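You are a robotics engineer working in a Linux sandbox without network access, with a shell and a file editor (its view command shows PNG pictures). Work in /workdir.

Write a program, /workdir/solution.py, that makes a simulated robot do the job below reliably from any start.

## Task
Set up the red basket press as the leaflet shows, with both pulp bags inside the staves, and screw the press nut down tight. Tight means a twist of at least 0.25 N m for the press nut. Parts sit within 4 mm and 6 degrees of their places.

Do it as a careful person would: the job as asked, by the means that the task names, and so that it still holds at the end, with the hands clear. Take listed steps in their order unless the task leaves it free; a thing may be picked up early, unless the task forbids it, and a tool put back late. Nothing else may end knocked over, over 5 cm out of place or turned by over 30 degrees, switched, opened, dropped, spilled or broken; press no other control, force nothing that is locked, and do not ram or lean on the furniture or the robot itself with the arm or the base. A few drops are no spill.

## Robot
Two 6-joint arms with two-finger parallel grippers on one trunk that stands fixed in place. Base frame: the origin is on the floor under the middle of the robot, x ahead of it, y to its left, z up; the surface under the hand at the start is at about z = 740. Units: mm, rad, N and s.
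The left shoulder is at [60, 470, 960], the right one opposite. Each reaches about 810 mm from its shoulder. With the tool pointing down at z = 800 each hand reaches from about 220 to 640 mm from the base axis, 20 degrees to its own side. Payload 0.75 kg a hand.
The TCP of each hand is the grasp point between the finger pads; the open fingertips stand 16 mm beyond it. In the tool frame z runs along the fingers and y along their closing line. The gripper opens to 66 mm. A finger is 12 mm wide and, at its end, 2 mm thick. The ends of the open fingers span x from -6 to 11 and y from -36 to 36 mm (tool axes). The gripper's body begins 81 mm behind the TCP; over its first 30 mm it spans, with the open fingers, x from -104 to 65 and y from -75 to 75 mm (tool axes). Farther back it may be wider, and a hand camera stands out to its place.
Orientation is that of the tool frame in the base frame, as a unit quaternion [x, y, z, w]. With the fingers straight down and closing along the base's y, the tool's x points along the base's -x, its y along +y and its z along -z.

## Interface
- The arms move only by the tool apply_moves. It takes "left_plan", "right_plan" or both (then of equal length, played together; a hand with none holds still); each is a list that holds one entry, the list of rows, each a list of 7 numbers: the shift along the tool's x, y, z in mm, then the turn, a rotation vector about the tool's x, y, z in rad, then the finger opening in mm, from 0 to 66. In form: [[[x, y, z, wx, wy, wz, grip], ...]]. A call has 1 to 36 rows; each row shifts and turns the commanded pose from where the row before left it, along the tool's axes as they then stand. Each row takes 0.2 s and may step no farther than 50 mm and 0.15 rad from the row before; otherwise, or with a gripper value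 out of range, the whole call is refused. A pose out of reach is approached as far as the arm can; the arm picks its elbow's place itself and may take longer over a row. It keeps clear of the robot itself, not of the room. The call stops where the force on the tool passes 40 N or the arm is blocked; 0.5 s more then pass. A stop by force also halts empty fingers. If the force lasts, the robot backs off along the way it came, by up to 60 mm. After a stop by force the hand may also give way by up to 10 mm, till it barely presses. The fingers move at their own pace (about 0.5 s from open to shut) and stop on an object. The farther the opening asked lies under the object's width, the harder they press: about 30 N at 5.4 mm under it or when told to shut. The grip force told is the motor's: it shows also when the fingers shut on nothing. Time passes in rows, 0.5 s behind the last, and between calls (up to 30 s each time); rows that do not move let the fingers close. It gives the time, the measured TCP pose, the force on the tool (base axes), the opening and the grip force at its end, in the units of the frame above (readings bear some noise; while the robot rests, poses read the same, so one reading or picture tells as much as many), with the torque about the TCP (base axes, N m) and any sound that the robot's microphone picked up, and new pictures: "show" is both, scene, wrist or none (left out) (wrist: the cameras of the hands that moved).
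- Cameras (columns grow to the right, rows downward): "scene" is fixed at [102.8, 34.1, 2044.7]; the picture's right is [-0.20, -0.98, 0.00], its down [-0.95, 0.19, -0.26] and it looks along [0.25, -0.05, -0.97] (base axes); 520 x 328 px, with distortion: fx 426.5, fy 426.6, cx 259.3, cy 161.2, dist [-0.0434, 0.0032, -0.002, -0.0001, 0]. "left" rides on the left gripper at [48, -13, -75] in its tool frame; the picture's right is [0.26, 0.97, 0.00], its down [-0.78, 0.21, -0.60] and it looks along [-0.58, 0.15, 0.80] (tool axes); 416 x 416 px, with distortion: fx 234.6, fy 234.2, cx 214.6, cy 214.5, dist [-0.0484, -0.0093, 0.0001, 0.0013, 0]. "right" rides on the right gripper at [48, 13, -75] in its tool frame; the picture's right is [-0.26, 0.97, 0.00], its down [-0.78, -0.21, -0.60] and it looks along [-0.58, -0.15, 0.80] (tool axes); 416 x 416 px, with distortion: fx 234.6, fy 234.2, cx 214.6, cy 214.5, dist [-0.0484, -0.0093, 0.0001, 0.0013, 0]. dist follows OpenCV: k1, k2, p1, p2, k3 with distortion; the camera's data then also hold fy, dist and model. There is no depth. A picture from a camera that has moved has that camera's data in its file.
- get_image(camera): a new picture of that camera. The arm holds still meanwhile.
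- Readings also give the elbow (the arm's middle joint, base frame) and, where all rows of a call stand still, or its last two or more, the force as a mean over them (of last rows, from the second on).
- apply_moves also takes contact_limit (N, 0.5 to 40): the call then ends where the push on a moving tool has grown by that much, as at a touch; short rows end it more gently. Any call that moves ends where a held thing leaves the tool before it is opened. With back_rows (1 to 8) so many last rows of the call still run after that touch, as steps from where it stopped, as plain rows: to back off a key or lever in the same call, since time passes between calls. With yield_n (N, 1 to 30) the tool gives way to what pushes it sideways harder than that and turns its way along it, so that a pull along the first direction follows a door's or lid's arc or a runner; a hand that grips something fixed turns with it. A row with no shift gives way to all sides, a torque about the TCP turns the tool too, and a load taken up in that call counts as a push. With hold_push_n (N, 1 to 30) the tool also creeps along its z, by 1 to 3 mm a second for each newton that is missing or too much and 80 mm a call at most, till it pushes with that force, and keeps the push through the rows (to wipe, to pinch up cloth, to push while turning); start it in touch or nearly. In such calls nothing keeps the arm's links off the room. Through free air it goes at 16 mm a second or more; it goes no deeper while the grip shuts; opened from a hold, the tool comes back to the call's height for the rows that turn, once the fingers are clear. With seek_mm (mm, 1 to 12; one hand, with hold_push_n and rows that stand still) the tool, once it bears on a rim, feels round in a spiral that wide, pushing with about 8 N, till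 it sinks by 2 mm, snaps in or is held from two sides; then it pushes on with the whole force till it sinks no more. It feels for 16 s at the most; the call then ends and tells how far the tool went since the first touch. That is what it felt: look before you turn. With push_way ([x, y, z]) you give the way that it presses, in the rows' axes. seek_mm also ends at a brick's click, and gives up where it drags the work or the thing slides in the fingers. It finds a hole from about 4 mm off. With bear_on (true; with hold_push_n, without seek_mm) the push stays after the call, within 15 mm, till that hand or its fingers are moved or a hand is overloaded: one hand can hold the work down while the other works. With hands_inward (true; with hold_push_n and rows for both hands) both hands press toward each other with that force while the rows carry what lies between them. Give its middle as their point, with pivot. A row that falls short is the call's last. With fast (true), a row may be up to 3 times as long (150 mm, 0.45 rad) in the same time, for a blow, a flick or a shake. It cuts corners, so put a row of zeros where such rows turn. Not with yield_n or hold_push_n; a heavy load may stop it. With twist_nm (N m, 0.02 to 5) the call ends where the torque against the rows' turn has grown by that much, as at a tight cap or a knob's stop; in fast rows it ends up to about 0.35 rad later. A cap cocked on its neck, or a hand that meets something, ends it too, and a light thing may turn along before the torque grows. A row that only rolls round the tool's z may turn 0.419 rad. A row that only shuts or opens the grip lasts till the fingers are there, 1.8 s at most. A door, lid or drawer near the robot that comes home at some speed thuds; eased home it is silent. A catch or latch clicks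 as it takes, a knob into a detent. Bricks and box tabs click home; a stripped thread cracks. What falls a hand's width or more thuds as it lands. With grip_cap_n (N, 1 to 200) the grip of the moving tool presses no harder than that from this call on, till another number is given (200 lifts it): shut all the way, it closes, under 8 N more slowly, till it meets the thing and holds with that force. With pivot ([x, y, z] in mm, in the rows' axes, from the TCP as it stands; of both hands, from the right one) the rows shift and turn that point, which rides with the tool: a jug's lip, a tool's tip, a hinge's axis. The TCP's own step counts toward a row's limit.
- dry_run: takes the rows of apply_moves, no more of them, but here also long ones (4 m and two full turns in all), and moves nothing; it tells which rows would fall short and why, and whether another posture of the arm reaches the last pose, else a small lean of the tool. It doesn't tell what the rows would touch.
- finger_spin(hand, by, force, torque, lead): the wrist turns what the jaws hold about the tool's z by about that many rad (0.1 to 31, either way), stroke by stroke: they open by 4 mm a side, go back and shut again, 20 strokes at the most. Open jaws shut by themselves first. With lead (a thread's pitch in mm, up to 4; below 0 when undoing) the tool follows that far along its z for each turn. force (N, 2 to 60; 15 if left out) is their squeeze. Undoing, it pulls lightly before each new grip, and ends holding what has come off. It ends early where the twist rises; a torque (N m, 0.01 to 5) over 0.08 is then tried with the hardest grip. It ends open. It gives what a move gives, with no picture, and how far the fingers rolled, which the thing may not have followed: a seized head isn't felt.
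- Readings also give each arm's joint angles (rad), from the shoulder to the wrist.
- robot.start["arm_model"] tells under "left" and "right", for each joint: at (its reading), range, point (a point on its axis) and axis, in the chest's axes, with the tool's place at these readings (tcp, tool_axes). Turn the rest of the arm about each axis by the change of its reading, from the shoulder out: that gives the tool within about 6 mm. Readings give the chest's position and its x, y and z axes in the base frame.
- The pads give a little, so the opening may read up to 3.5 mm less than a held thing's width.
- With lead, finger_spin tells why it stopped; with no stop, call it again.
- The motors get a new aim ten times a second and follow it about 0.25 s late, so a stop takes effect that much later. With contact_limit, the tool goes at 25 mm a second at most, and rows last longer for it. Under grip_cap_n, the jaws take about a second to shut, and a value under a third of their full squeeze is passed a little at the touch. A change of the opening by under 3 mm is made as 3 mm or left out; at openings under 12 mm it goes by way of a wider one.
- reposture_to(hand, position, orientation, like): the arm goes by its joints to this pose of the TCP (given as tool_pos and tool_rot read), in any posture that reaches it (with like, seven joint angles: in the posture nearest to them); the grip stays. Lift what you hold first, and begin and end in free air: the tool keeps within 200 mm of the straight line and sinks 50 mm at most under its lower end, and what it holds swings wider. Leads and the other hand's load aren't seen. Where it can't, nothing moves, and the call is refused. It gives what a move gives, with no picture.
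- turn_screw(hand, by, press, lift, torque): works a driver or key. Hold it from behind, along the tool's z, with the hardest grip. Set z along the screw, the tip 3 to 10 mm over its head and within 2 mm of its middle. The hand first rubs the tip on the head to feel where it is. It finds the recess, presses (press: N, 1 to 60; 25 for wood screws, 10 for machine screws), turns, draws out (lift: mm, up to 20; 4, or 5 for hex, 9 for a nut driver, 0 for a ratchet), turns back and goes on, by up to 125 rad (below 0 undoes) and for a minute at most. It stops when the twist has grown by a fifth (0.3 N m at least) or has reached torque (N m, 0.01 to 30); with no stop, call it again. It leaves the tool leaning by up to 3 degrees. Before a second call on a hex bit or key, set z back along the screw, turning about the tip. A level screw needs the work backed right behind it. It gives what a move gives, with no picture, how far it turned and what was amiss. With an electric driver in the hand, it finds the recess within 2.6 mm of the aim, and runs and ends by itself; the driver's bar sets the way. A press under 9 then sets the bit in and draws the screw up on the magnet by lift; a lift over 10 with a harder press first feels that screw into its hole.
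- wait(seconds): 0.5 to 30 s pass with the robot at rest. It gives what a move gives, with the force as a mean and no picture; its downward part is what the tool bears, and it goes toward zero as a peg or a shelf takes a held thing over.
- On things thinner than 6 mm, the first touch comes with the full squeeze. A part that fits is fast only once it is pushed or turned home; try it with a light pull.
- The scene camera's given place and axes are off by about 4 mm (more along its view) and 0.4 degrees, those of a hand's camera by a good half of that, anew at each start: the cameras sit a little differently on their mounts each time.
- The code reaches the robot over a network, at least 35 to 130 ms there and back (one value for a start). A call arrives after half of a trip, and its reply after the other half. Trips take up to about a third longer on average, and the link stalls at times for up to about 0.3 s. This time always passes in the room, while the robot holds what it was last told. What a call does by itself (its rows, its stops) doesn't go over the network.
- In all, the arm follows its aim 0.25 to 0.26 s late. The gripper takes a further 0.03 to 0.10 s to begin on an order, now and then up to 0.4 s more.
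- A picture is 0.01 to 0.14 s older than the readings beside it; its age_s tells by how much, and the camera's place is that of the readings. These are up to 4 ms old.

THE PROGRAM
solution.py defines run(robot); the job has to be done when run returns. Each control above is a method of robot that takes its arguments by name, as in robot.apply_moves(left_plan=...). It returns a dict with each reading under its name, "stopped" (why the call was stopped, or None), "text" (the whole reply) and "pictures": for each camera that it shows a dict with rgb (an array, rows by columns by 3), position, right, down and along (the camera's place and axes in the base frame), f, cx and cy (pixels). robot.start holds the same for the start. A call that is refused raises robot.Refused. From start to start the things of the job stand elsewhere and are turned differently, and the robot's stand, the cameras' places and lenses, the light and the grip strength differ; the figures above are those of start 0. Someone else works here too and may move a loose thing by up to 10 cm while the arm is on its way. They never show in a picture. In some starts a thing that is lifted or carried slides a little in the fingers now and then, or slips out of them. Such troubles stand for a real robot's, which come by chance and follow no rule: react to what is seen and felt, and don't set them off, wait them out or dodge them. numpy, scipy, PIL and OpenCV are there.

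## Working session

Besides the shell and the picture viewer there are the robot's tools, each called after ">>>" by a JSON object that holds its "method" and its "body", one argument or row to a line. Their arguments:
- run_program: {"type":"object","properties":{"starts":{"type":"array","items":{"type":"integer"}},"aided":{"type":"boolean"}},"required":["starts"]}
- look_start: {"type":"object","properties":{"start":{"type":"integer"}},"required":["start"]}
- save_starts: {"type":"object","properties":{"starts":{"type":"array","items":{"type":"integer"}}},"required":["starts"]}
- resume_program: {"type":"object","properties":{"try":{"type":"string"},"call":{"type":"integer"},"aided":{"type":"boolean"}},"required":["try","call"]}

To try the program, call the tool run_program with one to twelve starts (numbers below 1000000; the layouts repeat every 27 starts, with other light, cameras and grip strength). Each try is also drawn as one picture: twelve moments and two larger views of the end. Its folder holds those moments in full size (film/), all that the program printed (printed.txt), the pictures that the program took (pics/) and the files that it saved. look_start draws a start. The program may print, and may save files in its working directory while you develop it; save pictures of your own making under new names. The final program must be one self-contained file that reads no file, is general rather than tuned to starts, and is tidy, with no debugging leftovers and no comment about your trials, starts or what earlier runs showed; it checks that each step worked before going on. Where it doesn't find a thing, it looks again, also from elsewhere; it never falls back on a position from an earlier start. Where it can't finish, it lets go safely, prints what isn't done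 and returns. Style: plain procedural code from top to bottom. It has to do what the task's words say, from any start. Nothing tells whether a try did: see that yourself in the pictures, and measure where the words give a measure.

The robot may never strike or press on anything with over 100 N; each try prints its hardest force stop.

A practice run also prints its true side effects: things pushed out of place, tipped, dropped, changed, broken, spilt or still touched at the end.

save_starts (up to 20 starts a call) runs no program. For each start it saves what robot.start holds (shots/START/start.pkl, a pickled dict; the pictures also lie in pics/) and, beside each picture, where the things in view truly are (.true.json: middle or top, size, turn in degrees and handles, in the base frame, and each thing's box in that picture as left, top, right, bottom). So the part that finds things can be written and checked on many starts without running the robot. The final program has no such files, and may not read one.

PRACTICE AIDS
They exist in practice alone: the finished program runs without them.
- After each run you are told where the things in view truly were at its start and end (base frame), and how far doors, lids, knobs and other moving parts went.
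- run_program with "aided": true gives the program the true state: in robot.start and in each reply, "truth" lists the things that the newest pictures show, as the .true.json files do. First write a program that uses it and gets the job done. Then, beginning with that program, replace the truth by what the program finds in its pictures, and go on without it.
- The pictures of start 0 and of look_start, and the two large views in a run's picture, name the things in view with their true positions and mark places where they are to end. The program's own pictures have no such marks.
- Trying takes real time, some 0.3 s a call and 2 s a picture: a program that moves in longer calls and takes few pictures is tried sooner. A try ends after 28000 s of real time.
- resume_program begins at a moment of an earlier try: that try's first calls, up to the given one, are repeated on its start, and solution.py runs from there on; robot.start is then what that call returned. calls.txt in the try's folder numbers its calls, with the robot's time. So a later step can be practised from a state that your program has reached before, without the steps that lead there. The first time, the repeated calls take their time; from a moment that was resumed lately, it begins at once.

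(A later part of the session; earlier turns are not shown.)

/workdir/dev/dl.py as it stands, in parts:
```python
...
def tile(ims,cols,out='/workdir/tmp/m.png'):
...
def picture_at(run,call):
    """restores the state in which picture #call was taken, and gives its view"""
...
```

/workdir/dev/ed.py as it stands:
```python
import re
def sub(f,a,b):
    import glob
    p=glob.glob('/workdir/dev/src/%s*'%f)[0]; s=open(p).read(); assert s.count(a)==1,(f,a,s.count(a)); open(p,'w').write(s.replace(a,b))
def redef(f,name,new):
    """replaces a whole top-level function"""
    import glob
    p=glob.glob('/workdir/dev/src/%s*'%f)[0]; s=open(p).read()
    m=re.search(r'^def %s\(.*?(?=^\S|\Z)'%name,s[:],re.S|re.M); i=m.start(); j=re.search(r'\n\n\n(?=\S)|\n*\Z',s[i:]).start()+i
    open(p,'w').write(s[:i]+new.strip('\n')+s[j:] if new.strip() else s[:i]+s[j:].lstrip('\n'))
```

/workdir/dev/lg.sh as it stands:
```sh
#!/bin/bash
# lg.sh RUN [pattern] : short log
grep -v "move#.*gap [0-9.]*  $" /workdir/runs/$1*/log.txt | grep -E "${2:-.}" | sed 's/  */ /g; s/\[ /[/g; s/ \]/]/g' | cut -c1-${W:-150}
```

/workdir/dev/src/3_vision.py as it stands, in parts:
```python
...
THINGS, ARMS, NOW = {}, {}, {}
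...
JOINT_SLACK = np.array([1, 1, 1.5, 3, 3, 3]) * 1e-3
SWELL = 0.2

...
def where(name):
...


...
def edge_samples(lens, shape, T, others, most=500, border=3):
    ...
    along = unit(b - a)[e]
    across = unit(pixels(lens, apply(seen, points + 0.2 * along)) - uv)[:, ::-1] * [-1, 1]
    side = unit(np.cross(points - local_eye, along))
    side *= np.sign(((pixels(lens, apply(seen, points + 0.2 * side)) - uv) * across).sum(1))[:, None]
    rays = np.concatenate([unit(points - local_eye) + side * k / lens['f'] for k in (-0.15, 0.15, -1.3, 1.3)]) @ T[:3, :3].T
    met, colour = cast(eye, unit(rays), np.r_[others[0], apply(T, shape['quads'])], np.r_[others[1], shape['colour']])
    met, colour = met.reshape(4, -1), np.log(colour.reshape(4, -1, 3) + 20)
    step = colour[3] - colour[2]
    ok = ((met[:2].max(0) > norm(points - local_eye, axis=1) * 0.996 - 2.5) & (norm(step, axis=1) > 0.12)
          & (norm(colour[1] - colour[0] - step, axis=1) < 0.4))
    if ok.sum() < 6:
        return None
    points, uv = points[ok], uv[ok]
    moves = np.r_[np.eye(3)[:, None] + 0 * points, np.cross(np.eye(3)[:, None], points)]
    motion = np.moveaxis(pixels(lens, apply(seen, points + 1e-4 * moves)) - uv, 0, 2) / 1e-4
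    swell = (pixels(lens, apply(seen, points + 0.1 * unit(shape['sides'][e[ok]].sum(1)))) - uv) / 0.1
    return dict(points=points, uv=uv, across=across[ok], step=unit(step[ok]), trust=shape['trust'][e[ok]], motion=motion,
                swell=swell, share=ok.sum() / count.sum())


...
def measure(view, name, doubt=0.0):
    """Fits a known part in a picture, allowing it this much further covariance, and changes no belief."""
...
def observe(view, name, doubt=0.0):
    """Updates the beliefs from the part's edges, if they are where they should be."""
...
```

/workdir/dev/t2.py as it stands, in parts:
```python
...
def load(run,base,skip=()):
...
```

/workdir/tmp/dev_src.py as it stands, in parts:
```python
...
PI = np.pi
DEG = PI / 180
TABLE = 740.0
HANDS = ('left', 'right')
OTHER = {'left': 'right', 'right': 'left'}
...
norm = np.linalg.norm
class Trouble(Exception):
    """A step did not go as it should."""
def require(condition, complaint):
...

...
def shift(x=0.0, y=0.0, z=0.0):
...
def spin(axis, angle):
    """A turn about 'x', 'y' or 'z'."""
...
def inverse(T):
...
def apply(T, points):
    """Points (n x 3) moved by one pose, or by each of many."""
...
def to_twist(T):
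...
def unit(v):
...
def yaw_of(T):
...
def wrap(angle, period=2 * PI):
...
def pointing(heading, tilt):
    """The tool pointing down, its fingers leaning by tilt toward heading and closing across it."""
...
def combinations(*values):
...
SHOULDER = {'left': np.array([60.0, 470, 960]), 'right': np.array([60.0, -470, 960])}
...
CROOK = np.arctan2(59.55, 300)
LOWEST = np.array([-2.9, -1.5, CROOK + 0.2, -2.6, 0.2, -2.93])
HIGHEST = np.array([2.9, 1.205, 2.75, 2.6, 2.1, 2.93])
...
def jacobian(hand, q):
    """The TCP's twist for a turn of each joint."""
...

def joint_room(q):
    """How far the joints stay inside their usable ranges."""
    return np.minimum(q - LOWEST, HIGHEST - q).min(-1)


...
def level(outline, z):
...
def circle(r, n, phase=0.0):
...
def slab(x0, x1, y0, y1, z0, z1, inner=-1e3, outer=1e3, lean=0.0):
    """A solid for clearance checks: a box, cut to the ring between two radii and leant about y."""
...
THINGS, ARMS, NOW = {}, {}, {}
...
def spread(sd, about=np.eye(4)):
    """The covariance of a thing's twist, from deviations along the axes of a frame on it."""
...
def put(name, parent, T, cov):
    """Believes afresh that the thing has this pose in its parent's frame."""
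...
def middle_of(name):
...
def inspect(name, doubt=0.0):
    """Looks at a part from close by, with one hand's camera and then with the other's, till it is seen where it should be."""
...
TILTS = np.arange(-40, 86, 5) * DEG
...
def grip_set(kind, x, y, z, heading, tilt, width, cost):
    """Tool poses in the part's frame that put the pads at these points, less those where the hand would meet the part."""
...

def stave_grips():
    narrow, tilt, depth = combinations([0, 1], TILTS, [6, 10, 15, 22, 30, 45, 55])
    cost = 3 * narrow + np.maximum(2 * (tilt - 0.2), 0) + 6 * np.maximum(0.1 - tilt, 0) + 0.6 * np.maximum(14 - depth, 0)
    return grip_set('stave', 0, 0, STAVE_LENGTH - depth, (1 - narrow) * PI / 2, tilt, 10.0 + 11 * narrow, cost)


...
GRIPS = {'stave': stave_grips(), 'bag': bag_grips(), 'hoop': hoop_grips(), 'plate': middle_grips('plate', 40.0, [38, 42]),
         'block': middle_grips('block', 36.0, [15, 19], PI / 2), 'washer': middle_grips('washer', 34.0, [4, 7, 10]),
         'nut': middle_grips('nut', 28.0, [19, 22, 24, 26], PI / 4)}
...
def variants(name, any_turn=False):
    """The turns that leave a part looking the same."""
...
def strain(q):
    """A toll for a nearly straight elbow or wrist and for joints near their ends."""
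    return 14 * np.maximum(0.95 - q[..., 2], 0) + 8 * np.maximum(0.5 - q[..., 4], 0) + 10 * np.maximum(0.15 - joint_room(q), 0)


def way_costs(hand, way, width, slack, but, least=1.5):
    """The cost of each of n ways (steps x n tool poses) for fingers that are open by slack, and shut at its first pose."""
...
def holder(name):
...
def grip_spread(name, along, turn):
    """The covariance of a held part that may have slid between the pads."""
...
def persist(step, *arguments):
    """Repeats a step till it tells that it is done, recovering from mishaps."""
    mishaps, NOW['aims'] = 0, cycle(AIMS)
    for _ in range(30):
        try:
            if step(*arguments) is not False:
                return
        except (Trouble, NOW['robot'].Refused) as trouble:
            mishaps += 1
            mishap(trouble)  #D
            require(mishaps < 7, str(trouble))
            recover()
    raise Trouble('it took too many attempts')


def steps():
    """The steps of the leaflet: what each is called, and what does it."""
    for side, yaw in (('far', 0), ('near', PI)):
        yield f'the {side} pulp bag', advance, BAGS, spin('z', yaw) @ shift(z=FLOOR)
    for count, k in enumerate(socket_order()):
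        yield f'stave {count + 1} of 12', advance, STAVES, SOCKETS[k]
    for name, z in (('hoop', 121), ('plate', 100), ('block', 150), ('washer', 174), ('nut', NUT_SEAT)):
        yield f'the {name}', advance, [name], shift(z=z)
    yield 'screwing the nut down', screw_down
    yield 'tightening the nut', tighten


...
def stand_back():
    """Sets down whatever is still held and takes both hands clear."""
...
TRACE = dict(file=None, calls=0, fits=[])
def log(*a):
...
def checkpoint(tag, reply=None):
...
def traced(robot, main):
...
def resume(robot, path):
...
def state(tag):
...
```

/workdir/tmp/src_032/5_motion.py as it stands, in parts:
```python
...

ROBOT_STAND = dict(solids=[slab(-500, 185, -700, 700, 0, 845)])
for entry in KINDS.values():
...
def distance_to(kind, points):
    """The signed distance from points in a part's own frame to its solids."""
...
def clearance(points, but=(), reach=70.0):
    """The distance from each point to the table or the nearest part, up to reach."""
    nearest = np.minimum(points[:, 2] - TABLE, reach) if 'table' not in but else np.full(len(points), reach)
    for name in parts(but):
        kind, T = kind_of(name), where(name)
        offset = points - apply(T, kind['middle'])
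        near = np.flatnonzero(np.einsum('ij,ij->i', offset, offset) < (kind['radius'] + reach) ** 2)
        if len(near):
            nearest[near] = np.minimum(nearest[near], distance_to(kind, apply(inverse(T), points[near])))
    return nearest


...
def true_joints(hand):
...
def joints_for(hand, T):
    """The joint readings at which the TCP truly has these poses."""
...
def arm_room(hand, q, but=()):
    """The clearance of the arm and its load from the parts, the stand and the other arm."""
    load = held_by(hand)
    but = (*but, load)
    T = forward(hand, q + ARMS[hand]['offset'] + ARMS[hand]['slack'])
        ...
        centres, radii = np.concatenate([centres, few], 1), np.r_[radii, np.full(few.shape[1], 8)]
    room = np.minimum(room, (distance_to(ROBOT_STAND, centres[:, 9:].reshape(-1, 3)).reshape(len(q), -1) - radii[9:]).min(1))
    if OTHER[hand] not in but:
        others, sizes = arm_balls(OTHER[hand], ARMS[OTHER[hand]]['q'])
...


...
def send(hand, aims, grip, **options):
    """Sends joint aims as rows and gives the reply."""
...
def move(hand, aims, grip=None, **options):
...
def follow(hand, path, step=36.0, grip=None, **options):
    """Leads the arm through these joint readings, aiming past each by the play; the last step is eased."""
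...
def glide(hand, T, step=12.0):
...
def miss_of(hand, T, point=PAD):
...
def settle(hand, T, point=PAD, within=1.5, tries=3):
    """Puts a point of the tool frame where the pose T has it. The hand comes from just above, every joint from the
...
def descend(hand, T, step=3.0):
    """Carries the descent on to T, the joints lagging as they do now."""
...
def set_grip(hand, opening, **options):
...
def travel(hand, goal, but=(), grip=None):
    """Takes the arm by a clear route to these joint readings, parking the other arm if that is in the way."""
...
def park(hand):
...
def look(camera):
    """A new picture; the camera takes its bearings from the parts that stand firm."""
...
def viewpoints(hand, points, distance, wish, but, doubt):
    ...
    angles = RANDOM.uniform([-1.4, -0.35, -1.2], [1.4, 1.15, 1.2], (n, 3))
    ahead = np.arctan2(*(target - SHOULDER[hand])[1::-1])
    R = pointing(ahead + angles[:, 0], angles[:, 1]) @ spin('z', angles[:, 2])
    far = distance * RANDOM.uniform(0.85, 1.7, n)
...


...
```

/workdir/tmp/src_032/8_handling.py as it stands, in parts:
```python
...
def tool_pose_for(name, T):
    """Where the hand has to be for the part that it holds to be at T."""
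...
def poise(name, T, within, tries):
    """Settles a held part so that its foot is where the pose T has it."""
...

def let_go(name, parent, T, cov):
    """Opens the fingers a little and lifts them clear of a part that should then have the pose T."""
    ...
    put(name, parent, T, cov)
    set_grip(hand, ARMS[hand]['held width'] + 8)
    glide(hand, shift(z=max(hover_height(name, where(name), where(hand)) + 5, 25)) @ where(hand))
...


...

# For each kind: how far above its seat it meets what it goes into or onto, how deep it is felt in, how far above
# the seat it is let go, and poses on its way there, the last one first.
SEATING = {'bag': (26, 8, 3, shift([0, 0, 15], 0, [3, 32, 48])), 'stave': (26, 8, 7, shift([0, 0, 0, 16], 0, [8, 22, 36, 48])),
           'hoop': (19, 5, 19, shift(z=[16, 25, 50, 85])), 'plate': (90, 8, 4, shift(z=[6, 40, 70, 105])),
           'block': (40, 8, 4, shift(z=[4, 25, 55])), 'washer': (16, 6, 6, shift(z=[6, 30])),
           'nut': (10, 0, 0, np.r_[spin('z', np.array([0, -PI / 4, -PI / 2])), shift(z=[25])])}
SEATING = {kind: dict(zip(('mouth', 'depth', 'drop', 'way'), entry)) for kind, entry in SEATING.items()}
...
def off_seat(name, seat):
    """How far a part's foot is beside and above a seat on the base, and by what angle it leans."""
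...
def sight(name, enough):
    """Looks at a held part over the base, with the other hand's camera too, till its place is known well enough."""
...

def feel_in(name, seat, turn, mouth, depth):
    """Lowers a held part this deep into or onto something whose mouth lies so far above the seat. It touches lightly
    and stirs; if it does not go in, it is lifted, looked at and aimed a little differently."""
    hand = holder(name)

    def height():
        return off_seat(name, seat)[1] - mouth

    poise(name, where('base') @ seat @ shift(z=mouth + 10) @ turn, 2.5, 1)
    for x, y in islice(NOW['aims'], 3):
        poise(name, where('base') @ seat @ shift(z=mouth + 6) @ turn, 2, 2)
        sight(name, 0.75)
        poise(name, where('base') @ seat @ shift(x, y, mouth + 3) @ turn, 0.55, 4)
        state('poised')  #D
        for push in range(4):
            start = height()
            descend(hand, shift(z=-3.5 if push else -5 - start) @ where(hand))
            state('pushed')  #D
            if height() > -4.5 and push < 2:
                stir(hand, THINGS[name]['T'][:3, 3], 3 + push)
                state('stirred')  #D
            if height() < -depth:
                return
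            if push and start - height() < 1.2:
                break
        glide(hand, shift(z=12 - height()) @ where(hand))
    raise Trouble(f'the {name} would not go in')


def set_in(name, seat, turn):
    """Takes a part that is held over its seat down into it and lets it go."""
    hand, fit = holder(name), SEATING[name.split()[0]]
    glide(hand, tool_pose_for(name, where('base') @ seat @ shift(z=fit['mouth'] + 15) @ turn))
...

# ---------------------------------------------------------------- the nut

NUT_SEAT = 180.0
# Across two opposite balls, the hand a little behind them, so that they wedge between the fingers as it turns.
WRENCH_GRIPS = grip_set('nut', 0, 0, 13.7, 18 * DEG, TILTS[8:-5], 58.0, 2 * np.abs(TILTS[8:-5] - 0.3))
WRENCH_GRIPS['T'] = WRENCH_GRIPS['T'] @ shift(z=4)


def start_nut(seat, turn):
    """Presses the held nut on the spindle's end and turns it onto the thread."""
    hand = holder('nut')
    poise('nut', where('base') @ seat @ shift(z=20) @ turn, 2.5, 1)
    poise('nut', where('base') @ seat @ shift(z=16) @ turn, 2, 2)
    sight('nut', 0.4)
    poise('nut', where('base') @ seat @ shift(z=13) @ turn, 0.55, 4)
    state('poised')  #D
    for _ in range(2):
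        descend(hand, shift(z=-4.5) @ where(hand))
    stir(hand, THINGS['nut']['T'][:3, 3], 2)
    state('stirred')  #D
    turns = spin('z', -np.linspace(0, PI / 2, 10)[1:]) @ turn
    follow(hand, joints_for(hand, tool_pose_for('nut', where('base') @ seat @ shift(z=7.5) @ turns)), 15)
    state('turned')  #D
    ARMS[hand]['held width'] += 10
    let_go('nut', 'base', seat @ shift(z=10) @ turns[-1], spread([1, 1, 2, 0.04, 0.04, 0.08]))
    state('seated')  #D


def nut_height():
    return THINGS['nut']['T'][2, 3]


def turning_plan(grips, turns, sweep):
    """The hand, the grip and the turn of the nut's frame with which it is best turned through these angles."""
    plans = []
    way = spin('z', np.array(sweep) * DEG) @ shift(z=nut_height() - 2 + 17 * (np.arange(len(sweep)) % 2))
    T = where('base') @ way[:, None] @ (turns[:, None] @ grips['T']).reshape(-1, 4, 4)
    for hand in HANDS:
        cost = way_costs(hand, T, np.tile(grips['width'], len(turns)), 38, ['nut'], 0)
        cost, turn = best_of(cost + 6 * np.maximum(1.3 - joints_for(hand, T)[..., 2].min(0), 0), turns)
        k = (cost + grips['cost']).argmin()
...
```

```bash
cd /workdir; export OMP_NUM_THREADS=1 OPENBLAS_NUM_THREADS=1; python dev/ov.py 032_start21 -z "stave 5" -w 170 -s 2 -c 3 82 89 93 95 104 106; awk '/STEP stave 1 of/,/STEP stave 2 of/' runs/032_start21/log.txt | grep -E "picture|fit" | sed -n '12,36p' | sed 's/  */ /g; s/\[ /[/g' | cut -c1-110
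```

```text
 fit right rack n=113 sh=0.13 m=0.72 s=1.1 [-0.36 0.7 1. 0.12 0.11 0.01] sw 0.03 
 fit right stave 5 n=108 sh=0.24 m=0.78 s=8.6 [0.45 6.03 0.37 2.21 -0.16 -1.51] sw -0.38 
 fit right stave 5 n=108 sh=0.26 m=0.76 s=4.2 [1.5 13.37 -0.53 5.48 -0.53 -0.76] sw -0.23 
 picture #93 ['right']
 fit right base n=70 sh=0.08 m=0.61 s=0.9 [-0.36 -0.03 -0.12 -0.02 -0.01 0.02] sw 0.11 
 fit right rack n=101 sh=0.11 m=0.71 s=0.3 [0.2 -0.11 0.18 0.02 0. -0.03] sw 0.01 
 fit right stave 5 n=107 sh=0.24 m=0.74 s=2.0 [0.34 0.91 0.12 0.15 -0.21 -0.77] sw -0.19 
 picture #95 ['left']
 fit left base n=159 sh=0.18 m=0.76 s=1.2 [-0.13 -0.64 0.9 -0.13 -0.06 -0.1 ] sw 0.02 
 fit left rack None
 fit left stave 5 n=80 sh=0.20 m=0.79 s=21.4 [-1.35 -9.74 -0.41 -2.95 0.39 -1.3 ] sw -0.48 
 picture #104 ['right']
 fit right base n=52 sh=0.06 m=0.63 s=3.9 [-1.18 0.67 0.4 0. 0.02 0.14] sw -0.16 
 fit right rack n=104 sh=0.12 m=0.67 s=2.7 [0.95 -0.06 0.16 0.05 0.05 -0.16] sw 0.06 
 fit right stave 5 n=110 sh=0.24 m=0.63 s=5.5 [-0.53 0.81 0.65 0.4 0.32 -1.34] sw -0.27 
 picture #106 ['left']
 fit left base n=402 sh=0.45 m=0.75 s=1.2 [0.36 -0.82 0.22 -0.07 0.02 0.09] sw 0.02 
 fit left rack None
 fit left stave 5 n=56 sh=0.21 m=0.70 s=9.1 [-0.32 -1.53 -0.05 -0.34 0.01 0.6 ] sw -0.48 
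 picture #108 ['left']
 fit left base n=294 sh=0.33 m=0.77 s=0.4 [-0.19 -0.56 0.07 -0.06 0.04 0.01] sw 0.00 
 fit left rack None
 fit left stave 5 n=70 sh=0.30 m=0.72 s=10.8 [-0.12 0.23 0.02 0.67 -0.19 0.87] sw -0.46 
 picture #120 ['right']
 fit right base n=53 sh=0.06 m=0.59 s=0.2 [-0.37 0.13 -0.04 0.01 0.05 0.02] sw -0.01 
```

View /workdir/tmp/m.png

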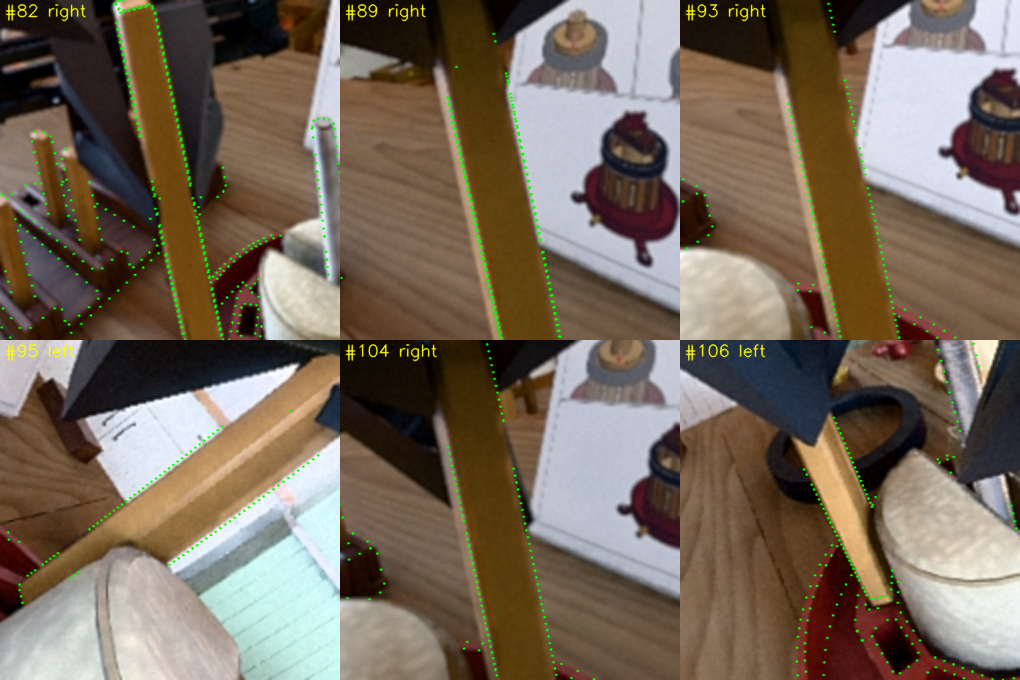

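```bash
cd /workdir; export OMP_NUM_THREADS=1 OPENBLAS_NUM_THREADS=1; cat > dev/v12.py <<'E'
"""how far the own camera's free fit of a held stave lies from the pose at which it went in (first hover picture, state of the last)"""
exec(open('/workdir/dev/dl.py').read())
R=[]
for run in sys.argv[1:]:
    d='/workdir/runs/'+run; log_,fits=pickle.load(open(d+'/calls.pkl','rb'))
    calls=sorted({(c,cam,n) for c,cam,n,uv,ok in fits if n.startswith('stave')}); last={}
    for c,cam,n in calls:
        t=pickle.load(gzip.open(d+'/ck/pic%04d.gz'%c))[0]
        if t[n]['parent'] in HANDS: last.setdefault(n,[]).append((c,cam,t[n]['parent']))
    for n,l in last.items():
        if l[-1][1]==l[-1][2] or len(l)<2: continue
        v=picture_at(run,l[-1][0]); observe(v,n); good=inverse(THINGS['camera '+l[-1][2]]['T'])@THINGS[n]['T']
        c=[c for c,cam,par in l if cam==par==l[-1][2]][-1]
        v=picture_at(run,c); THINGS[n]['T']=THINGS['camera '+l[-1][2]]['T']@good
        f=measure(v,n,grip_spread(n,2,0.08))
        if f: R.append(np.r_[f['twist'][:3],f['twist'][5]/DEG,f['match'],TRACE['edges'][3][6]])
R=np.array(R); print(len(R),'abs x y z yaw, match, swell: median',np.median(np.abs(R),0),'90%',np.percentile(np.abs(R),90,0), 'match10', np.percentile(R[:,4],10))
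E
A="032_start21 032_start15 032_start9 032_start17 032_start10 032_start12 032_start18"; python dev/v12.py $A
cp dev/src/3_vision.py tmp/3.bak; python - <<'E'
exec(open('dev/ed.py').read())
sub('3',"""    ok = ((met[:2].max(0) > norm(points - local_eye, axis=1) * 0.996 - 2.5) & (norm(step, axis=1) > 0.12)
          & (norm(colour[1] - colour[0] - step, axis=1) < 0.4))
""","""    crease = front[e].all(1) & (norm(step, axis=1) < 0.12)
    ok = ((met[:2].max(0) > norm(points - local_eye, axis=1) * 0.996 - 2.5) & (crease | (norm(step, axis=1) > 0.12))
          & (norm(colour[1] - colour[0] - step, axis=1) < 0.4))
""")
sub('3',"step=unit(step[ok]), trust=shape['trust'][e[ok]]","step=unit(step[ok]) * ~crease[ok, None], trust=shape['trust'][e[ok]] * np.where(crease[ok], 0.4, 1)")
E
python dev/v12.py $A
```

```text
28 abs x y z yaw, match, swell: median [0.13 0.93 0.25 0.12 0.73 0.04] 90% [0.88 4.86 1.25 0.62 0.79 0.2 ] match10 0.5830193458448883
28 abs x y z yaw, match, swell: median [0.22 2.24 0.37 0.45 0.59 0.05] 90% [0.78 5.36 1.28 1.11 0.66 0.19] match10 0.5151358956748937
```

```bash
cd /workdir; export OMP_NUM_THREADS=1 OPENBLAS_NUM_THREADS=1; cp tmp/3.bak dev/src/3_vision.py; A="032_start21 032_start15 032_start9 032_start17 032_start10 032_start12 032_start18"; sed -i 's/^SWELL = 0.2/SWELL = 0.32/' dev/src/3_vision.py; python dev/v12.py $A; for s in 10 12 15 21; do awk '/STEP the nut/{f=1} f&&/CHECKPOINT|PLAN|== /{print}' runs/032_start$s/log.txt | cut -c1-70 | head -9 | grep -E "PLAN|CHECK" | tr '\n' ';'; grep -B1 "STEP the nut" runs/032_start$s/log.txt | head -1; done
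```

```text
28 abs x y z yaw, match, swell: median [0.14 1.32 0.15 0.11 0.73 0.05] 90% [0.58 4.66 1.02 0.54 0.78 0.36] match10 0.5974747017492736
PLAN #599 nut right pick cost 1.4 t30 z22 w28;PLAN #608 nut right held cost 0.0 t32 z21 w27;CHECKPOINT step 625;CHECKPOINT step 599
PLAN #656 nut right pick cost 0.2 t15 z19 w28;PLAN #664 nut right held cost 0.0 t17 z20 w27;CHECKPOINT step 684;CHECKPOINT step 656
PLAN #615 nut right pick cost 9.6 t10 z19 w28 -> spot [290. -46.];PLAN #624 nut right held cost 9.6 t10 z18 w27 -> spot [299.  54.];PLAN #631 nut left pick cost 2.6 t40 z24 w28;PLAN #640 nut left held cost 0.2 t40 z25 w27;CHECKPOINT step 615
PLAN #935 nut right pick cost 9.5 t10 z19 w28 -> spot [292.  71.];PLAN #943 nut right held cost 9.5 t9 z17 w27 -> spot [296.  16.];PLAN #950 nut left pick cost 2.5 t40 z24 w28;CHECKPOINT mishap 953;PLAN #963 nut left pick cost 3.2 t35 z24 w28;PLAN #971 nut left held cost 0.3 t35 z23 w27;CHECKPOINT step 935
```

```bash
cd /workdir; python - <<'E'
exec(open('dev/ed.py').read())
p='dev/src/8_handling.py'; s=open(p).read(); i=s.index('# ---------------------------------------------------------------- the nut')
s=s[:i]+'''# ---------------------------------------------------------------- the nut

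NUT_SEAT, PITCH = 180.0, 1.75
# The point of the shut fingers that pushes the nut's balls round.
PAWL = np.array([6.5, 0, 11])
# Across two opposite balls, the hand a little behind them, so that they wedge between the fingers as it turns;
# or else deep across the hub, so that the fingers bear on the balls' necks.
WRENCH_GRIPS = grip_set('nut', 0, 0, 13.7, 18 * DEG, TILTS[8:-3], 58.0, 2 * np.abs(TILTS[8:-3] - 0.3))
WRENCH_GRIPS['T'] = WRENCH_GRIPS['T'] @ shift(z=4)
WRENCH_GRIPS = joined(WRENCH_GRIPS, dict(GRIPS['nut'], T=GRIPS['nut']['T'] @ shift(z=2), cost=3 * GRIPS['nut']['cost'] + 6))


def start_nut(seat, turn):
    """Presses the held nut on the spindle's end and turns it onto the thread."""
    hand = holder('nut')
    poise('nut', where('base') @ seat @ shift(z=20) @ turn, 2.5, 1)
    poise('nut', where('base') @ seat @ shift(z=16) @ turn, 2, 2)
    sight('nut', 0.4)
    poise('nut', where('base') @ seat @ shift(z=13) @ turn, 0.55, 4)
    state('poised')  #D
    descend(hand, shift(z=8.5 - off_seat('nut', seat)[1]) @ where(hand))
    descend(hand, shift(z=-4) @ where(hand))
    stir(hand, THINGS['nut']['T'][:3, 3], 2, apply(where('base'), seat[:3, 3]))
    state('stirred')  #D
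    turns = spin('z', -np.linspace(0, FIRST_TURN, 7)[1:]) @ turn
    follow(hand, joints_for(hand, tool_pose_for('nut', where('base') @ seat @ shift(z=7.5) @ turns)), 15)
    state('turned')  #D
    let_go('nut', 'base', seat @ shift(z=10) @ turns[-1], spread([1, 1, 2, 0.04, 0.04, 0.08]), 18)
    state('seated')  #D


def nut_height():
    return THINGS['nut']['T'][2, 3]


def watch_nut(hand, turn):
    """Looks at the nut, which can only have turned on its thread, by about so much."""
    put('nut', 'base', shift(z=nut_height()) @ spin('z', yaw_of(THINGS['nut']['T'])), spread([0.4, 0.4, 1.5, 0.01, 0.01, turn]))
    require(observe(look(hand), 'nut') or inspect('nut'), 'the nut is not on the spindle')
    log('NUT', to_twist(THINGS['nut']['T']) * [1, 1, 1, 57.3, 57.3, 57.3])  #D


def pawl_pose(heading, tilt, angle, up):
    """The shut fingers so far above the nut's balls, at this angle round it from the side that the hand is on."""
    x, y = -26 * np.cos(heading + angle), -26 * np.sin(heading + angle)
    return where('base') @ shift(x, y, nut_height() + 13 + up) @ pointing(heading, tilt) @ shift(*-PAWL)


def nut_plan(way, widths, costs):
    """The hand, and which of n ways of working at the nut (steps x n tool poses), that is easiest."""
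    costs = np.array([costs + way_costs(hand, way, widths, 8, ['nut'], 0) for hand in HANDS])
    require(costs.min() < np.inf, 'no hand can turn the nut')
    side, k = np.unravel_index(costs.argmin(), costs.shape)
    log('TURNING', HANDS[side], costs.min(1), 'tilt', np.arccos(-way[0, k, 2, 2]) / DEG, 'w', widths[k], joints_for(HANDS[side], way[0, k]))  #D
    return HANDS[side], k


def run_nut_down():
    """Pushes the nut's balls round with the shut fingers, a quarter turn at a stroke, till it bears on the washer."""
    headings, tilts = combinations(np.arange(-90, 91, 10) * DEG, TILTS[10:-3])
    way = np.array([pawl_pose(headings, tilts, angle * DEG, up) for angle, up in ((60, -8), (-50, -8), (0, 25))])
    hand, k = nut_plan(way, 0 * tilts, 6 * tilts + 5 * np.min([np.abs(headings - bearing(h, middle_of('nut'))) for h in HANDS], 0))
    heading, tilt, last, heights = headings[k], tilts[k], -50 * DEG, []

    def above_gap():
        return (yaw_of(THINGS['nut']['T']) + PI / 4 - heading + 20 * DEG) % (PI / 2) - 20 * DEG

    park(OTHER[hand])
    travel(hand, joints_for(hand, pawl_pose(heading, tilt, last, 22)), grip=0)
    watch_nut(hand, 0.1)
    while len(heights) < 5 or heights[-5] - heights[-1] > 0.6:
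        for _ in range(int(np.clip((nut_height() - NUT_SEAT - 0.8) * 4 / PITCH, 1, 3))):
            first = above_gap()
            angles, ups = np.r_[last, first, first, first, np.linspace(first, last, 7), last], np.r_[22, 22, 22, np.zeros(9)]
            follow(hand, joints_for(hand, pawl_pose(heading, tilt, angles, ups)), 14)
            short = norm(miss_of(hand, pawl_pose(heading, tilt, last, 0), PAWL)[:2])
            log('STROKE', round(first / DEG), miss_of(hand, pawl_pose(heading, tilt, last, 0), PAWL), NOW['reply'][hand + '_ft_force'])  #D
            THINGS['nut']['T'] = shift(z=nut_height() - PITCH / 4) @ spin('z', heading + last - 28 * DEG + short / 26)
        glide(hand, shift(z=22) @ where(hand))
        watch_nut(hand, 0.15 if nut_height() > NUT_SEAT + 1 else 0.4)
        heights.append(nut_height())
        if short > 7 and nut_height() < NUT_SEAT + 1.2:
            break
    require(nut_height() < NUT_SEAT + 1.2, 'the nut does not go down its thread')


def wrench():
    """Grips the nut and twists it. Tells whether the twist rose to the full with the nut giving no more than a little."""
    turns = variants('nut')
    grips = (turns[:, None] @ WRENCH_GRIPS['T']).reshape(-1, 4, 4)
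    way = where('nut') @ (spin('z', np.array([0, 0, -15, -15]) * DEG) @ shift(z=[0, 25, 0, 25]))[:, None] @ grips
    widths = np.tile(WRENCH_GRIPS['width'], len(turns))
    hand, k = nut_plan(way, widths, np.tile(WRENCH_GRIPS['cost'], len(turns)))
    travel(hand, joints_for(hand, way[1, k]), grip=66)
    watch_nut(hand, 0.05)
    before = yaw_of(THINGS['nut']['T'])
    settle(hand, shift(z=16) @ where('nut') @ grips[k], within=1)
    descend(hand, where('nut') @ grips[k], 5)
    set_grip(hand, 0)
    twist = where('base') @ spin('z', -np.linspace(0, 20, 11)[1:] * DEG) @ inverse(where('base'))
    stopped = send(hand, joints_for(hand, twist @ where(hand)), 0, twist_nm=0.6)['stopped']
    held = abs(ARMS[hand]['gap'] - widths[k]) < 6
    log('WRENCH', held, ARMS[hand]['gap'], NOW['reply'][hand + '_torque'], stopped)  #D
    set_grip(hand, 66)
    glide(hand, shift(z=25) @ where(hand))
    watch_nut(hand, 0.15)
    return held and 'torque' in (stopped or '') and abs(wrap(yaw_of(THINGS['nut']['T']) - before)) < 4 * DEG
'''
open(p,'w').write(s)
sub('8',"""def let_go(name, parent, T, cov):""","""def let_go(name, parent, T, cov, wider=8):""")
sub('8',"ARMS[hand]['held width'] + 8)","ARMS[hand]['held width'] + wider)")
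sub('8',"""SEATING = {'bag'""","""FIRST_TURN = 30 * DEG
SEATING = {'bag'""")
sub('8',"np.array([0, -PI / 4, -PI / 2])","np.array([0, -0.5, -1]) * FIRST_TURN")
sub('8',"""# For each kind: how far above its seat it meets what it goes into or onto, how deep it is felt in, how far above
# the seat it is let go, and poses on its way there, the last one first.
FIRST_TURN = 30 * DEG
""","""FIRST_TURN = 30 * DEG
# For each kind: how far above its seat it meets what it goes into or onto, how deep it is felt in, how far above
# the seat it is let go, and poses on its way there, the last one first.
""")
redef('8','feel_in','''
def feel_in(name, seat, turn, mouth, depth):
    """Lowers a held part this deep into or onto something whose mouth lies so far above the seat. It touches lightly
    and stirs; if it does not go in, it is lifted, looked at and aimed a little differently."""
    hand = holder(name)

    def height():
        return off_seat(name, seat)[1] - mouth

    poise(name, where('base') @ seat @ shift(z=mouth + 10) @ turn, 2.5, 1)
    for x, y in islice(NOW['aims'], 3):
        poise(name, where('base') @ seat @ shift(z=mouth + 6) @ turn, 2, 2)
        sight(name, 0.75)
        aim = where('base') @ seat @ shift(x, y, mouth + 3)
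        poise(name, aim @ turn, 0.55, 4)
        state('poised')  #D
        stalls = 0
        for push in range(7):
            start = height()
            descend(hand, shift(z=-3.5 if push else -5 - start) @ where(hand))
            state('pushed')  #D
            if height() > -4.5 and push < 3:
                stir(hand, THINGS[name]['T'][:3, 3], 3 + min(push, 1), aim[:3, 3])
                state('stirred')  #D
            if height() < -depth:
                return
            stalls = stalls + 1 if push and start - height() < 1.2 else 0
            if stalls > (height() < -2.5):
                break
        glide(hand, shift(z=12 - height()) @ where(hand))
    raise Trouble(f'the {name} would not go in')
''')
redef('5','stir','''
def stir(hand, point, radius, centre):
    """Circles a point of the tool frame round the upright through a centre, using only the joints that have little friction."""
    J = jacobian(hand, true_joints(hand))
    J = where(hand)[:3, :3] @ (J[:3] + np.cross(J[3:].T, point).T)
    ease = np.array([0.3, 0, 0, 1, 1, 1])
    turns = (J * ease).T @ inverse((J * ease) @ J.T + 60 ** 2 * np.eye(3))
    back = np.clip(centre - apply(where(hand), point), -3, 3)[:2]
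    move(hand, ARMS[hand]['aim'] + level(back + np.r_[np.tile(circle(radius, 6), (2, 1)), np.zeros((2, 2))], 0) @ turns.T)
''')
sub('7',"""def stave_grips():""","""def joined(*sets):
    return {key: np.concatenate([grips[key] for grips in sets]) for key in sets[0]}


def stave_grips():""")
sub('1',"""def joint_room(q):""","""def bearing(hand, point):
    return np.arctan2(*(point - SHOULDER[hand])[1::-1])


def joint_room(q):""")
sub('5',"""    ahead = np.arctan2(*(target - SHOULDER[hand])[1::-1])
    R = pointing(ahead + angles[:, 0]""","""    R = pointing(bearing(hand, target) + angles[:, 0]""")
sub('9',"""    yield 'screwing the nut down', screw_down
    yield 'tightening the nut', tighten
""","""    yield 'screwing the nut down', run_nut_down
    yield 'tightening the nut', wrench
""")
sub('9',"if step(*arguments) is not False:","if step(*arguments) in (None, True):")
sub('1',"LOWEST = np.array([-2.9, -1.5, CROOK + 0.2, -2.6, 0.2, -2.93])","LOWEST = np.array([-2.9, -1.5, CROOK + 0.2, -2.6, 0.28, -2.93])")
sub('7',"8 * np.maximum(0.5 - q[..., 4], 0)","14 * np.maximum(0.6 - q[..., 4], 0)")
sub('5',"""    nearest = np.minimum(points[:, 2] - TABLE, reach) if 'table' not in but else np.full(len(points), reach)
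""","""    nearest = np.full(len(points), reach)
    if 'table' not in but:
        nearest = np.minimum(np.minimum(points[:, 2] - TABLE, reach), distance_to(ROBOT_STAND, points))
""")
sub('5',"""    room = np.minimum(room, (distance_to(ROBOT_STAND, centres[:, 9:].reshape(-1, 3)).reshape(len(q), -1) - radii[9:]).min(1))
""","")
sub('5',"slab(-500, 185, -700, 700, 0, 845)","slab(-500, 195, -700, 700, 0, 860)")
sub('5',"to the table or the nearest part","to the table, the robot's stand or the nearest part")
E
cat > dev/m8.py <<'E'
def rest(robot):
    resume(robot, CK)
    for label, *step in list(steps_after)[SKIP:]:
        log('STEP', label); persist(*step); checkpoint('step')
    stand_back()
steps_after = [('nut', advance, ['nut'], shift(z=NUT_SEAT)), ('screwing', run_nut_down), ('tightening', wrench)]
CK, SKIP = '032_start10/ck/step0599.gz', 0
def run(robot): traced(robot, rest)
E
python dev/build.py dev/m8.py; grep -n "" runs/032_start10/calls.txt | sed -n '598,601p'; grep -n "forearm\|arm_room" dev/src/5_motion.py | head -3; grep -B2 -A2 "CHECKPOINT step 599" runs/032_start10/log.txt | cut -c1-80
```

```text
2027 lines
598:598 1233.5 s apply_moves
599:599 1233.5 s get_image
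600:600 1241.6 s apply_moves
601:601 1241.7 s get_image
69:def arm_room(hand, q, but=()):
205:    room = arm_room(hand, q, but)
225:    return q[arm_room(hand, q, but) > 15]
   fit right washer n=85 sh=0.59 m=0.85 s=0.4 [ 0.5   0.74  0.09 -0.14  0.09  0.
==  seated [ 0.6 -0.7  0.1  0.1  0.1  0. ] sd [0.24 0.25 0.46 1.11 1.11 2.11]
CHECKPOINT step 599
STEP the nut
PLAN #599 nut right pick cost 1.4 t30 z22 w28
```

>>> {"method": "resume_program", "body": {
  "try": "032_start10",
  "call": 599
}}

```text
start 10: the program ran to its end; ended at 2215 s after 534 calls; force stops 0; side effects: none; picture: runs/036_start10/film.png
truly, at the start (base frame, mm): oak stave middle [356.0, 292.0, 803.0], turned -113.0 degrees; oak stave middle [336.0, 246.0, 803.0], turned -113.0 degrees; oak stave middle [317.0, 200.0, 803.0], turned -113.0 degrees; oak stave middle [417.0, 266.0, 803.0], turned -113.0 degrees; oak stave middle [397.0, 220.0, 803.0], turned -113.0 degrees; oak stave middle [378.0, 174.0, 803.0], turned -113.0 degrees; oak stave middle [477.0, 241.0, 803.0], turned -113.0 degrees; oak stave middle [458.0, 195.0, 803.0], turned -113.0 degrees; oak stave middle [438.0, 149.0, 803.0], turned -113.0 degrees; oak stave middle [538.0, 215.0, 803.0], turned -113.0 degrees; oak stave middle [519.0, 169.0, 803.0], turned -113.0 degrees; oak stave middle [499.0, 123.0, 803.0], turned -113.0 degrees; pulp bag middle [275.0, 15.0, 775.0], turned 74.0 degrees; pulp bag middle [338.0, -85.0, 775.0], turned 7.0 degrees; iron hoop middle [528.0, -288.0, 751.0], turned -90.0 degrees; pressing plate middle [359.0, -198.0, 765.0], turned -98.0 degrees
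truly, at the end (base frame, mm): oak stave middle [526.0, -50.0, 825.0], turned -90.0 degrees; oak stave middle [519.0, -78.0, 825.0], turned -120.0 degrees; oak stave middle [518.0, -22.0, 825.0], turned -60.0 degrees; oak stave middle [442.0, -1.0, 825.0], turned -150.0 degrees; oak stave middle [498.0, -99.0, 825.0], turned 30.0 degrees; oak stave middle [421.0, -22.0, 825.0], turned -120.0 degrees; oak stave middle [414.0, -50.0, 825.0], turned -90.0 degrees; oak stave middle [422.0, -78.0, 825.0], turned -60.0 degrees; oak stave middle [470.0, -106.0, 825.0], turned 180.0 degrees; pulp bag middle [496.0, -51.0, 805.0], turned -91.0 degrees; iron hoop middle [468.0, -51.0, 872.0], turned 149.0 degrees; pressing plate middle [471.0, -49.0, 865.0], turned -156.0 degrees; pressing block middle [469.0, -50.0, 902.0], turned 91.0 degrees; thrust washer middle [470.0, -49.0, 917.0], turned 132.0 degrees; press nut middle [470.0, -50.0, 932.0], turned 20.0 degrees; leaflet middle [743.0, -58.0, 873.0], turned -83.0 degrees
Traceback (most recent call last):
  File "solution.py", line 2000, in traced
    try: main(tap)
         ~~~~^^^^^
  File "solution.py", line 2023, in rest
    log('STEP', label); persist(*step); checkpoint('step')
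                        ~~~~~~~^^^^^^^
  File "solution.py", line 1906, in persist
    raise Trouble('it took too many attempts')
<run_path>.Trouble: it took too many attempts
```

```bash
cd /workdir; dev/lg.sh 036 "STEP|PLAN|==|TURNING|STROKE|NUT|WRENCH|MISHAP" | sed 's/ sd .*//; s/; the commanded.*//' | head -75
```

```text
STEP nut
PLAN #599 nut right pick cost 1.1 t20 z22 w28
PLAN #608 nut right held cost 0.0 t20 z23 w27
== sighted [0.9 -1.5 15.9 -0. 0. -0.1]
== sighted [0.1 -1.5 14.6 0. 0.3 0.1]
== poised [2. -1.4 14.6 0.1 -0. 0.1]
== stirred [0.7 0.5 10.8 0.5 -0.5 -0.1]
== turned [0.7 0.2 11. 0.1 -0.3 -30.]
== seated [-0.1 -0.2 10.4 0.1 -0.3 -30.6]
STEP screwing
TURNING right [3.82 1.97] tilt 14.884641952875517 w 0.0 [0.73 0.64 1.01 0.09 1.23 -0.13]
NUT [0.02 -0.05 189.89 -0.11 0.13 -30.18]
STROKE 55 [-10.15 18.14 -0.97] [-10.6, -15.5, 3.4]
STROKE 13 [10.67 -15.62 -0.15] [-3.4, -3.2, -0.9]
STROKE 9 [0.61 -3.97 -0.68] [-1.1, -2.2, -0.2]
NUT [-0.08 0.02 188.94 0. 0.05 -13.88]
STROKE -19 [-1.06 -2.08 -13.45] [-4.6, -5.8, 8.4]
STROKE 62 [-11.92 20.61 8.22] [-12.0, -18.2, 4.1]
STROKE 19 [14.06 -19.4 5.82] [-3.2, -3.6, -0.8]
NUT [-0.08 -0.2 188.77 -0.01 -0.18 42.33]
STROKE 37 [4.06 -1.26 8.18] [-2.4, -3.3, -1.3]
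STROKE 66 [-12.92 20.61 4.59] [-8.9, -18.3, 4.2]
STROKE 21 [14.69 -21.31 5.43] [-3.0, -2.5, -1.4]
NUT [-0.13 -0.19 188.45 -0.06 -0.19 46.94]
STROKE 42 [-7.01 16.71 4.67] [-10.0, -15.1, 4.0]
STROKE 7 [10.51 -16.96 0.35] [-3.6, -4.2, -1.0]
STROKE 11 [-10.21 0.6 -14.03] [-2.3, -5.0, 8.6]
NUT [0.13 -0.13 187.29 -0.02 0. -0.63]
STROKE -6 [-2.17 4.81 -0.6] [-4.2, -5.8, 0.1]
STROKE 69 [-11.76 18.1 -2.05] [-12.5, -18.9, 5.2]
STROKE 15 [15.35 -26.15 -2.15] [-2.6, -3.1, -0.3]
NUT [0. -0.18 187.01 -0.12 -0.16 57.26]
STROKE 52 [-8.58 18.69 7.31] [-11.1, -16.7, 2.2]
STROKE 12 [9.93 -16.46 -1.06] [-2.3, -3.7, -0.9]
STROKE 9 [-13.4 13.47 -13.16] [-10.3, -17.0, 11.6]
NUT [0.02 -0.1 186.36 0.16 -0.18 14.97]
STROKE 10 [-2.32 11.46 7.08] [-15.4, -19.0, 7.1]
STROKE -7 [1.18 -8.23 7.7] [-3.8, -5.4, 0.9]
STROKE -15 [3.91 -4.79 8.56] [-3.6, -3.3, -0.3]
NUT [0.03 -0.2 186.29 0.11 0.02 -0.02]
STROKE -5 [-11.58 18.37 -1.81] [-9.9, -15.8, 3.5]
STROKE 15 [-7.57 -4.78 -12.75] [0.5, -6.6, 7.5]
STROKE -13 [14.2 -13.57 7.71] [-3.5, -4.0, -0.1]
NUT [-0.14 -0.09 186.58 -0.03 0.06 19.46]
STROKE 14 [-7.63 16.16 -0.41] [-10.2, -15.7, 3.2]
STROKE 6 [6.13 -14.65 0.01] [-2.7, -2.8, -0.5]
STROKE 2 [2.51 -5.78 2.07] [-2.9, -4.0, -1.0]
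NUT [-0.04 0.02 185.47 0.15 0.09 -16.93]
STROKE 68 [-11.38 17.51 -4.78] [-8.1, -14.9, 2.4]
STROKE 13 [-5.7 -3.85 -8.66] [-1.1, -7.4, 5.3]
STROKE -18 [14.8 -14.73 4.39] [-3.6, -3.3, -0.7]
NUT [0.04 -0.06 184.93 0.13 -0.18 25.75]
STROKE 21 [-10.67 18.28 0.43] [-7.7, -13.8, 2.4]
STROKE 14 [10.44 -17.47 -0.36] [-2.9, -3.3, -0.8]
STROKE 12 [-5.97 -2.47 -9.63] [-2.1, -3.1, -0.3]
NUT [0.08 0.02 183.84 0.2 -0.27 -31.94]
STROKE 53 [-5.88 14.92 -0.2] [-8.6, -13.3, 0.5]
STROKE 2 [6.81 -13.95 -1.63] [-2.6, -4.1, -1.4]
STROKE 1 [2.39 -6.48 2.18] [-2.7, -3.5, -1.3]
NUT [-0.11 -0.08 183.91 0.05 0.04 -9.55]
STROKE -15 [-9.3 16.47 -3.46] [-11.1, -17.1, 6.3]
STROKE 9 [-5.77 -3.52 -8.21] [-1.2, -6.1, 6.3]
STROKE -18 [5.15 -6.68 5.71] [-3.7, -6.5, 0.3]
NUT [-0.04 -0.08 183.34 -0.04 -0.16 11.06]
STROKE 6 [3.47 -2.77 7.86] [-3.6, -4.4, -0.3]
STROKE 67 [-10.65 18.85 2.92] [-9.8, -16.9, 6.3]
STROKE 15 [9.39 -15.93 2.94] [-2.9, -5.8, -0.1]
NUT [0.03 -0.03 183.04 0.04 -0.11 9.13]
STROKE 4 [3.35 -0.54 8.89] [-2.5, -3.9, -0.8]
STROKE 64 [-8.54 17.22 2.17] [-10.8, -15.9, 4.6]
STROKE 9 [-6.71 -4.55 -8.35] [-1.7, -7.5, 6.3]
NUT [-0.04 -0.07 182.5 0.32 -0.2 -13.74]
STROKE -19 [0.15 2.2 4.45] [-4.6, -5.9, 0.8]
STROKE 62 [-9.49 17.13 -0.93] [-10.4, -15.8, 4.2]
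STROKE 10 [6.84 -15.36 0.9] [-3.5, -4.8, -0.2]
```

```bash
cd /workdir; dev/lg.sh 036 "." | awk '/STEP screwing/{f=1} f' | grep -v "fit " | head -12; grep -E "move#(62[5-9]|63[0-2])" runs/036*/log.txt | cut -c1-170; ls runs/036*/ck | grep step; dev/lg.sh 036 "TURNING|WRENCH|MISHAP|NUT" | sed 's/; the commanded.*//' | tail -72 | head -22
```

```text
STEP screwing
TURNING right [3.82 1.97] tilt 14.884641952875517 w 0.0 [0.73 0.64 1.01 0.09 1.23 -0.13]
 travel right 2 [0.81 0.6 0.97 0.06 1.3 -0.05]
 picture #629 ['right']
NUT [0.02 -0.05 189.89 -0.11 0.13 -30.18]
STROKE 55 [-10.15 18.14 -0.97] [-10.6, -15.5, 3.4]
STROKE 13 [10.67 -15.62 -0.15] [-3.4, -3.2, -0.9]
STROKE 9 [0.61 -3.97 -0.68] [-1.1, -2.2, -0.2]
 picture #634 ['right']
 picture #636 ['right']
NUT [-0.08 0.02 188.94 0. 0.05 -13.88]
STROKE -19 [-1.06 -2.08 -13.45] [-4.6, -5.8, 8.4]
   move#625 right 5 lag [ 2.9 -2.4 -1.2 -2.9  1.3 -9.3] at [471.9 -49.7 984.7] F [-3.7 -3.9 -1.4] gap 45.4  
   move#627 left 19 lag [-20.1   9.1 -20.5  29.1  18.6 -24. ] at [ 301.8  507.7 1085. ] F [ 1.9 -0.5  1.1] gap 30.8  
   move#628 right 10 lag [ -5.5 -15.2   9.8   5.5  -1.2  -4.9] at [446.9 -48.6 976.9] F [ 3.5  4.7 -0.3] gap 0.0  
   move#630 right 15 lag [ 36.7  20.9 -16.3   2.8 -19.9  14.8] at [457.7 -67.4 956.1] F [-10.6 -15.5   3.4] gap 0.0  
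   move#631 right 16 lag [-30.1   7.3  -1.4   1.8  16.6  -3.8] at [436.5 -33.9 954.9] F [-3.4 -3.2 -0.9] gap 0.0  
   move#632 right 16 lag [-1.9 11.7 -6.2 -2.9 11.5  3. ] at [446.7 -45.6 955. ] F [-1.1 -2.2 -0.2] gap 0.0  
step0626.gz
step0744.gz
TURNING right [1.49 0.27] tilt 24.98189977890177 w 58.0 [0.69 0.63 1.09 0.37 1.1 -0.81]
NUT [-0.02 -0.02 181.28 -0.07 -0.01 63.66]
WRENCH False 36.3 [-0.26, 0.28, 0.07] None
NUT [-0.13 -0.12 181.03 -0.06 0.07 67.45]
TURNING right [2.44 0.27] tilt 24.835395316965343 w 58.0 [0.68 0.65 1.07 0.39 1.13 -0.89]
NUT [-0.08 -0.2 180.99 -0.38 -0.04 73.82]
WRENCH False 29.5 [-0.22, -0.22, -0.05] stopped in row 4 (right hand): the held thing left the tool
NUT [0.07 -0.13 181.04 -0.28 -0.29 83.77]
TURNING right [1.56 0.62] tilt 34.85255159232525 w 58.0 [0.61 0.68 1.07 0.65 1.18 -1.32]
NUT [-0.06 -0.06 181.01 0.34 -0. 85.16]
WRENCH False 36.3 [-0.75, 0.18, -0.06] stopped in row 7 (right hand): the torque grew by the amount asked
NUT [0.05 -0.15 181.2 0.07 -0.11 85.05]
TURNING right [1.44 0.62] tilt 35.049444055458665 w 58.0 [0.6 0.69 1.05 0.65 1.21 -1.34]
NUT [-0.02 -0.11 181.12 -0.04 -0.11 83.67]
WRENCH False 36.8 [-0.31, 0.13, 0.09] None
NUT [-0.02 0.02 181.09 -0.19 -0.03 92.52]
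TURNING right [1.72 0.97] tilt 44.8188732883034 w 58.0 [0.55 0.74 1.03 0.85 1.28 -1.57]
NUT [-0. 0.03 180.92 -0.24 -0.17 94.92]
WRENCH False 39.4 [0.06, 0.08, 0.08] None
NUT [-0.03 0.04 180.99 0.09 0.09 93.03]
TURNING right [1.73 0.97] tilt 44.997017702933675 w 58.0 [0.54 0.75 1.02 0.85 1.29 -1.57]
NUT [0.07 -0.07 180.98 0.12 -0.04 94.43]
```

```bash
cd /workdir; export OMP_NUM_THREADS=1 OPENBLAS_NUM_THREADS=1; dev/lg.sh 036 "NUT" | tail -1;  dev/lg.sh 036 "." | awk '/STEP tightening/{f=1} f' | grep -E "picture|settle" | head -6; grep -E -A22 "STEP tightening" runs/036*/log.txt | grep move# | cut -c1-160; python dev/ov.py 036_start10 -z nut -w 200 -s 2 -c 3 629 634 636 746 752 
```

```text
NUT [-0.03 -0.02 180.83 -0.08 0.06 65.07]
 picture #746 ['right']
 picture #748 ['right']
 settle right 0 [1.5 -0.57 1.08]
 settle right 1 [-0.37 -0.12 -2.46]
 settle right 2 [0.11 0.51 -0.21]
 picture #757 ['right']
   move#745 right 8 lag [  6.1 -22.1  24.4  -8.  -14.5  14.7] at [475.3 -50.6 963.7] F [2.2 2.6 0.9] gap 66.0  
   move#747 right 4 lag [  0.6  -5.7  -0.5   5.4   5.4 -15.4] at [423.6 -68.9 988.7] F [3.6 3.6 0.9] gap 66.0  
   move#749 right 8 lag [ 1.4 14.7  2.4 -4.   1.7  8.6] at [472.8 -49.8 954.4] F [1.2 0.6 1.3] gap 66.0  
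   move#750 right 7 lag [ 0.3 14.5 10.4 -0.6 -5.6 14.5] at [474.7 -50.2 957.9] F [-0.3 -0.3  0.7] gap 66.0  
   move#751 right 7 lag [ 2.  16.7  4.8 -4.8 -2.1 12. ] at [474.2 -50.9 955.7] F [0.9 0.2 0.9] gap 66.0  Traceback (most recent call last):
  File "/workdir/dev/ov.py", line 10, in <module>
    f=files[calls.index(c)];rgb=np.array(Image.open(f).convert('RGB'));F=[x for x in fits if x[0]==c];sc=o['s'];off=np.zeros(2)
            ~~~~~~~~~~~^^^
ValueError: 752 is not in list
```

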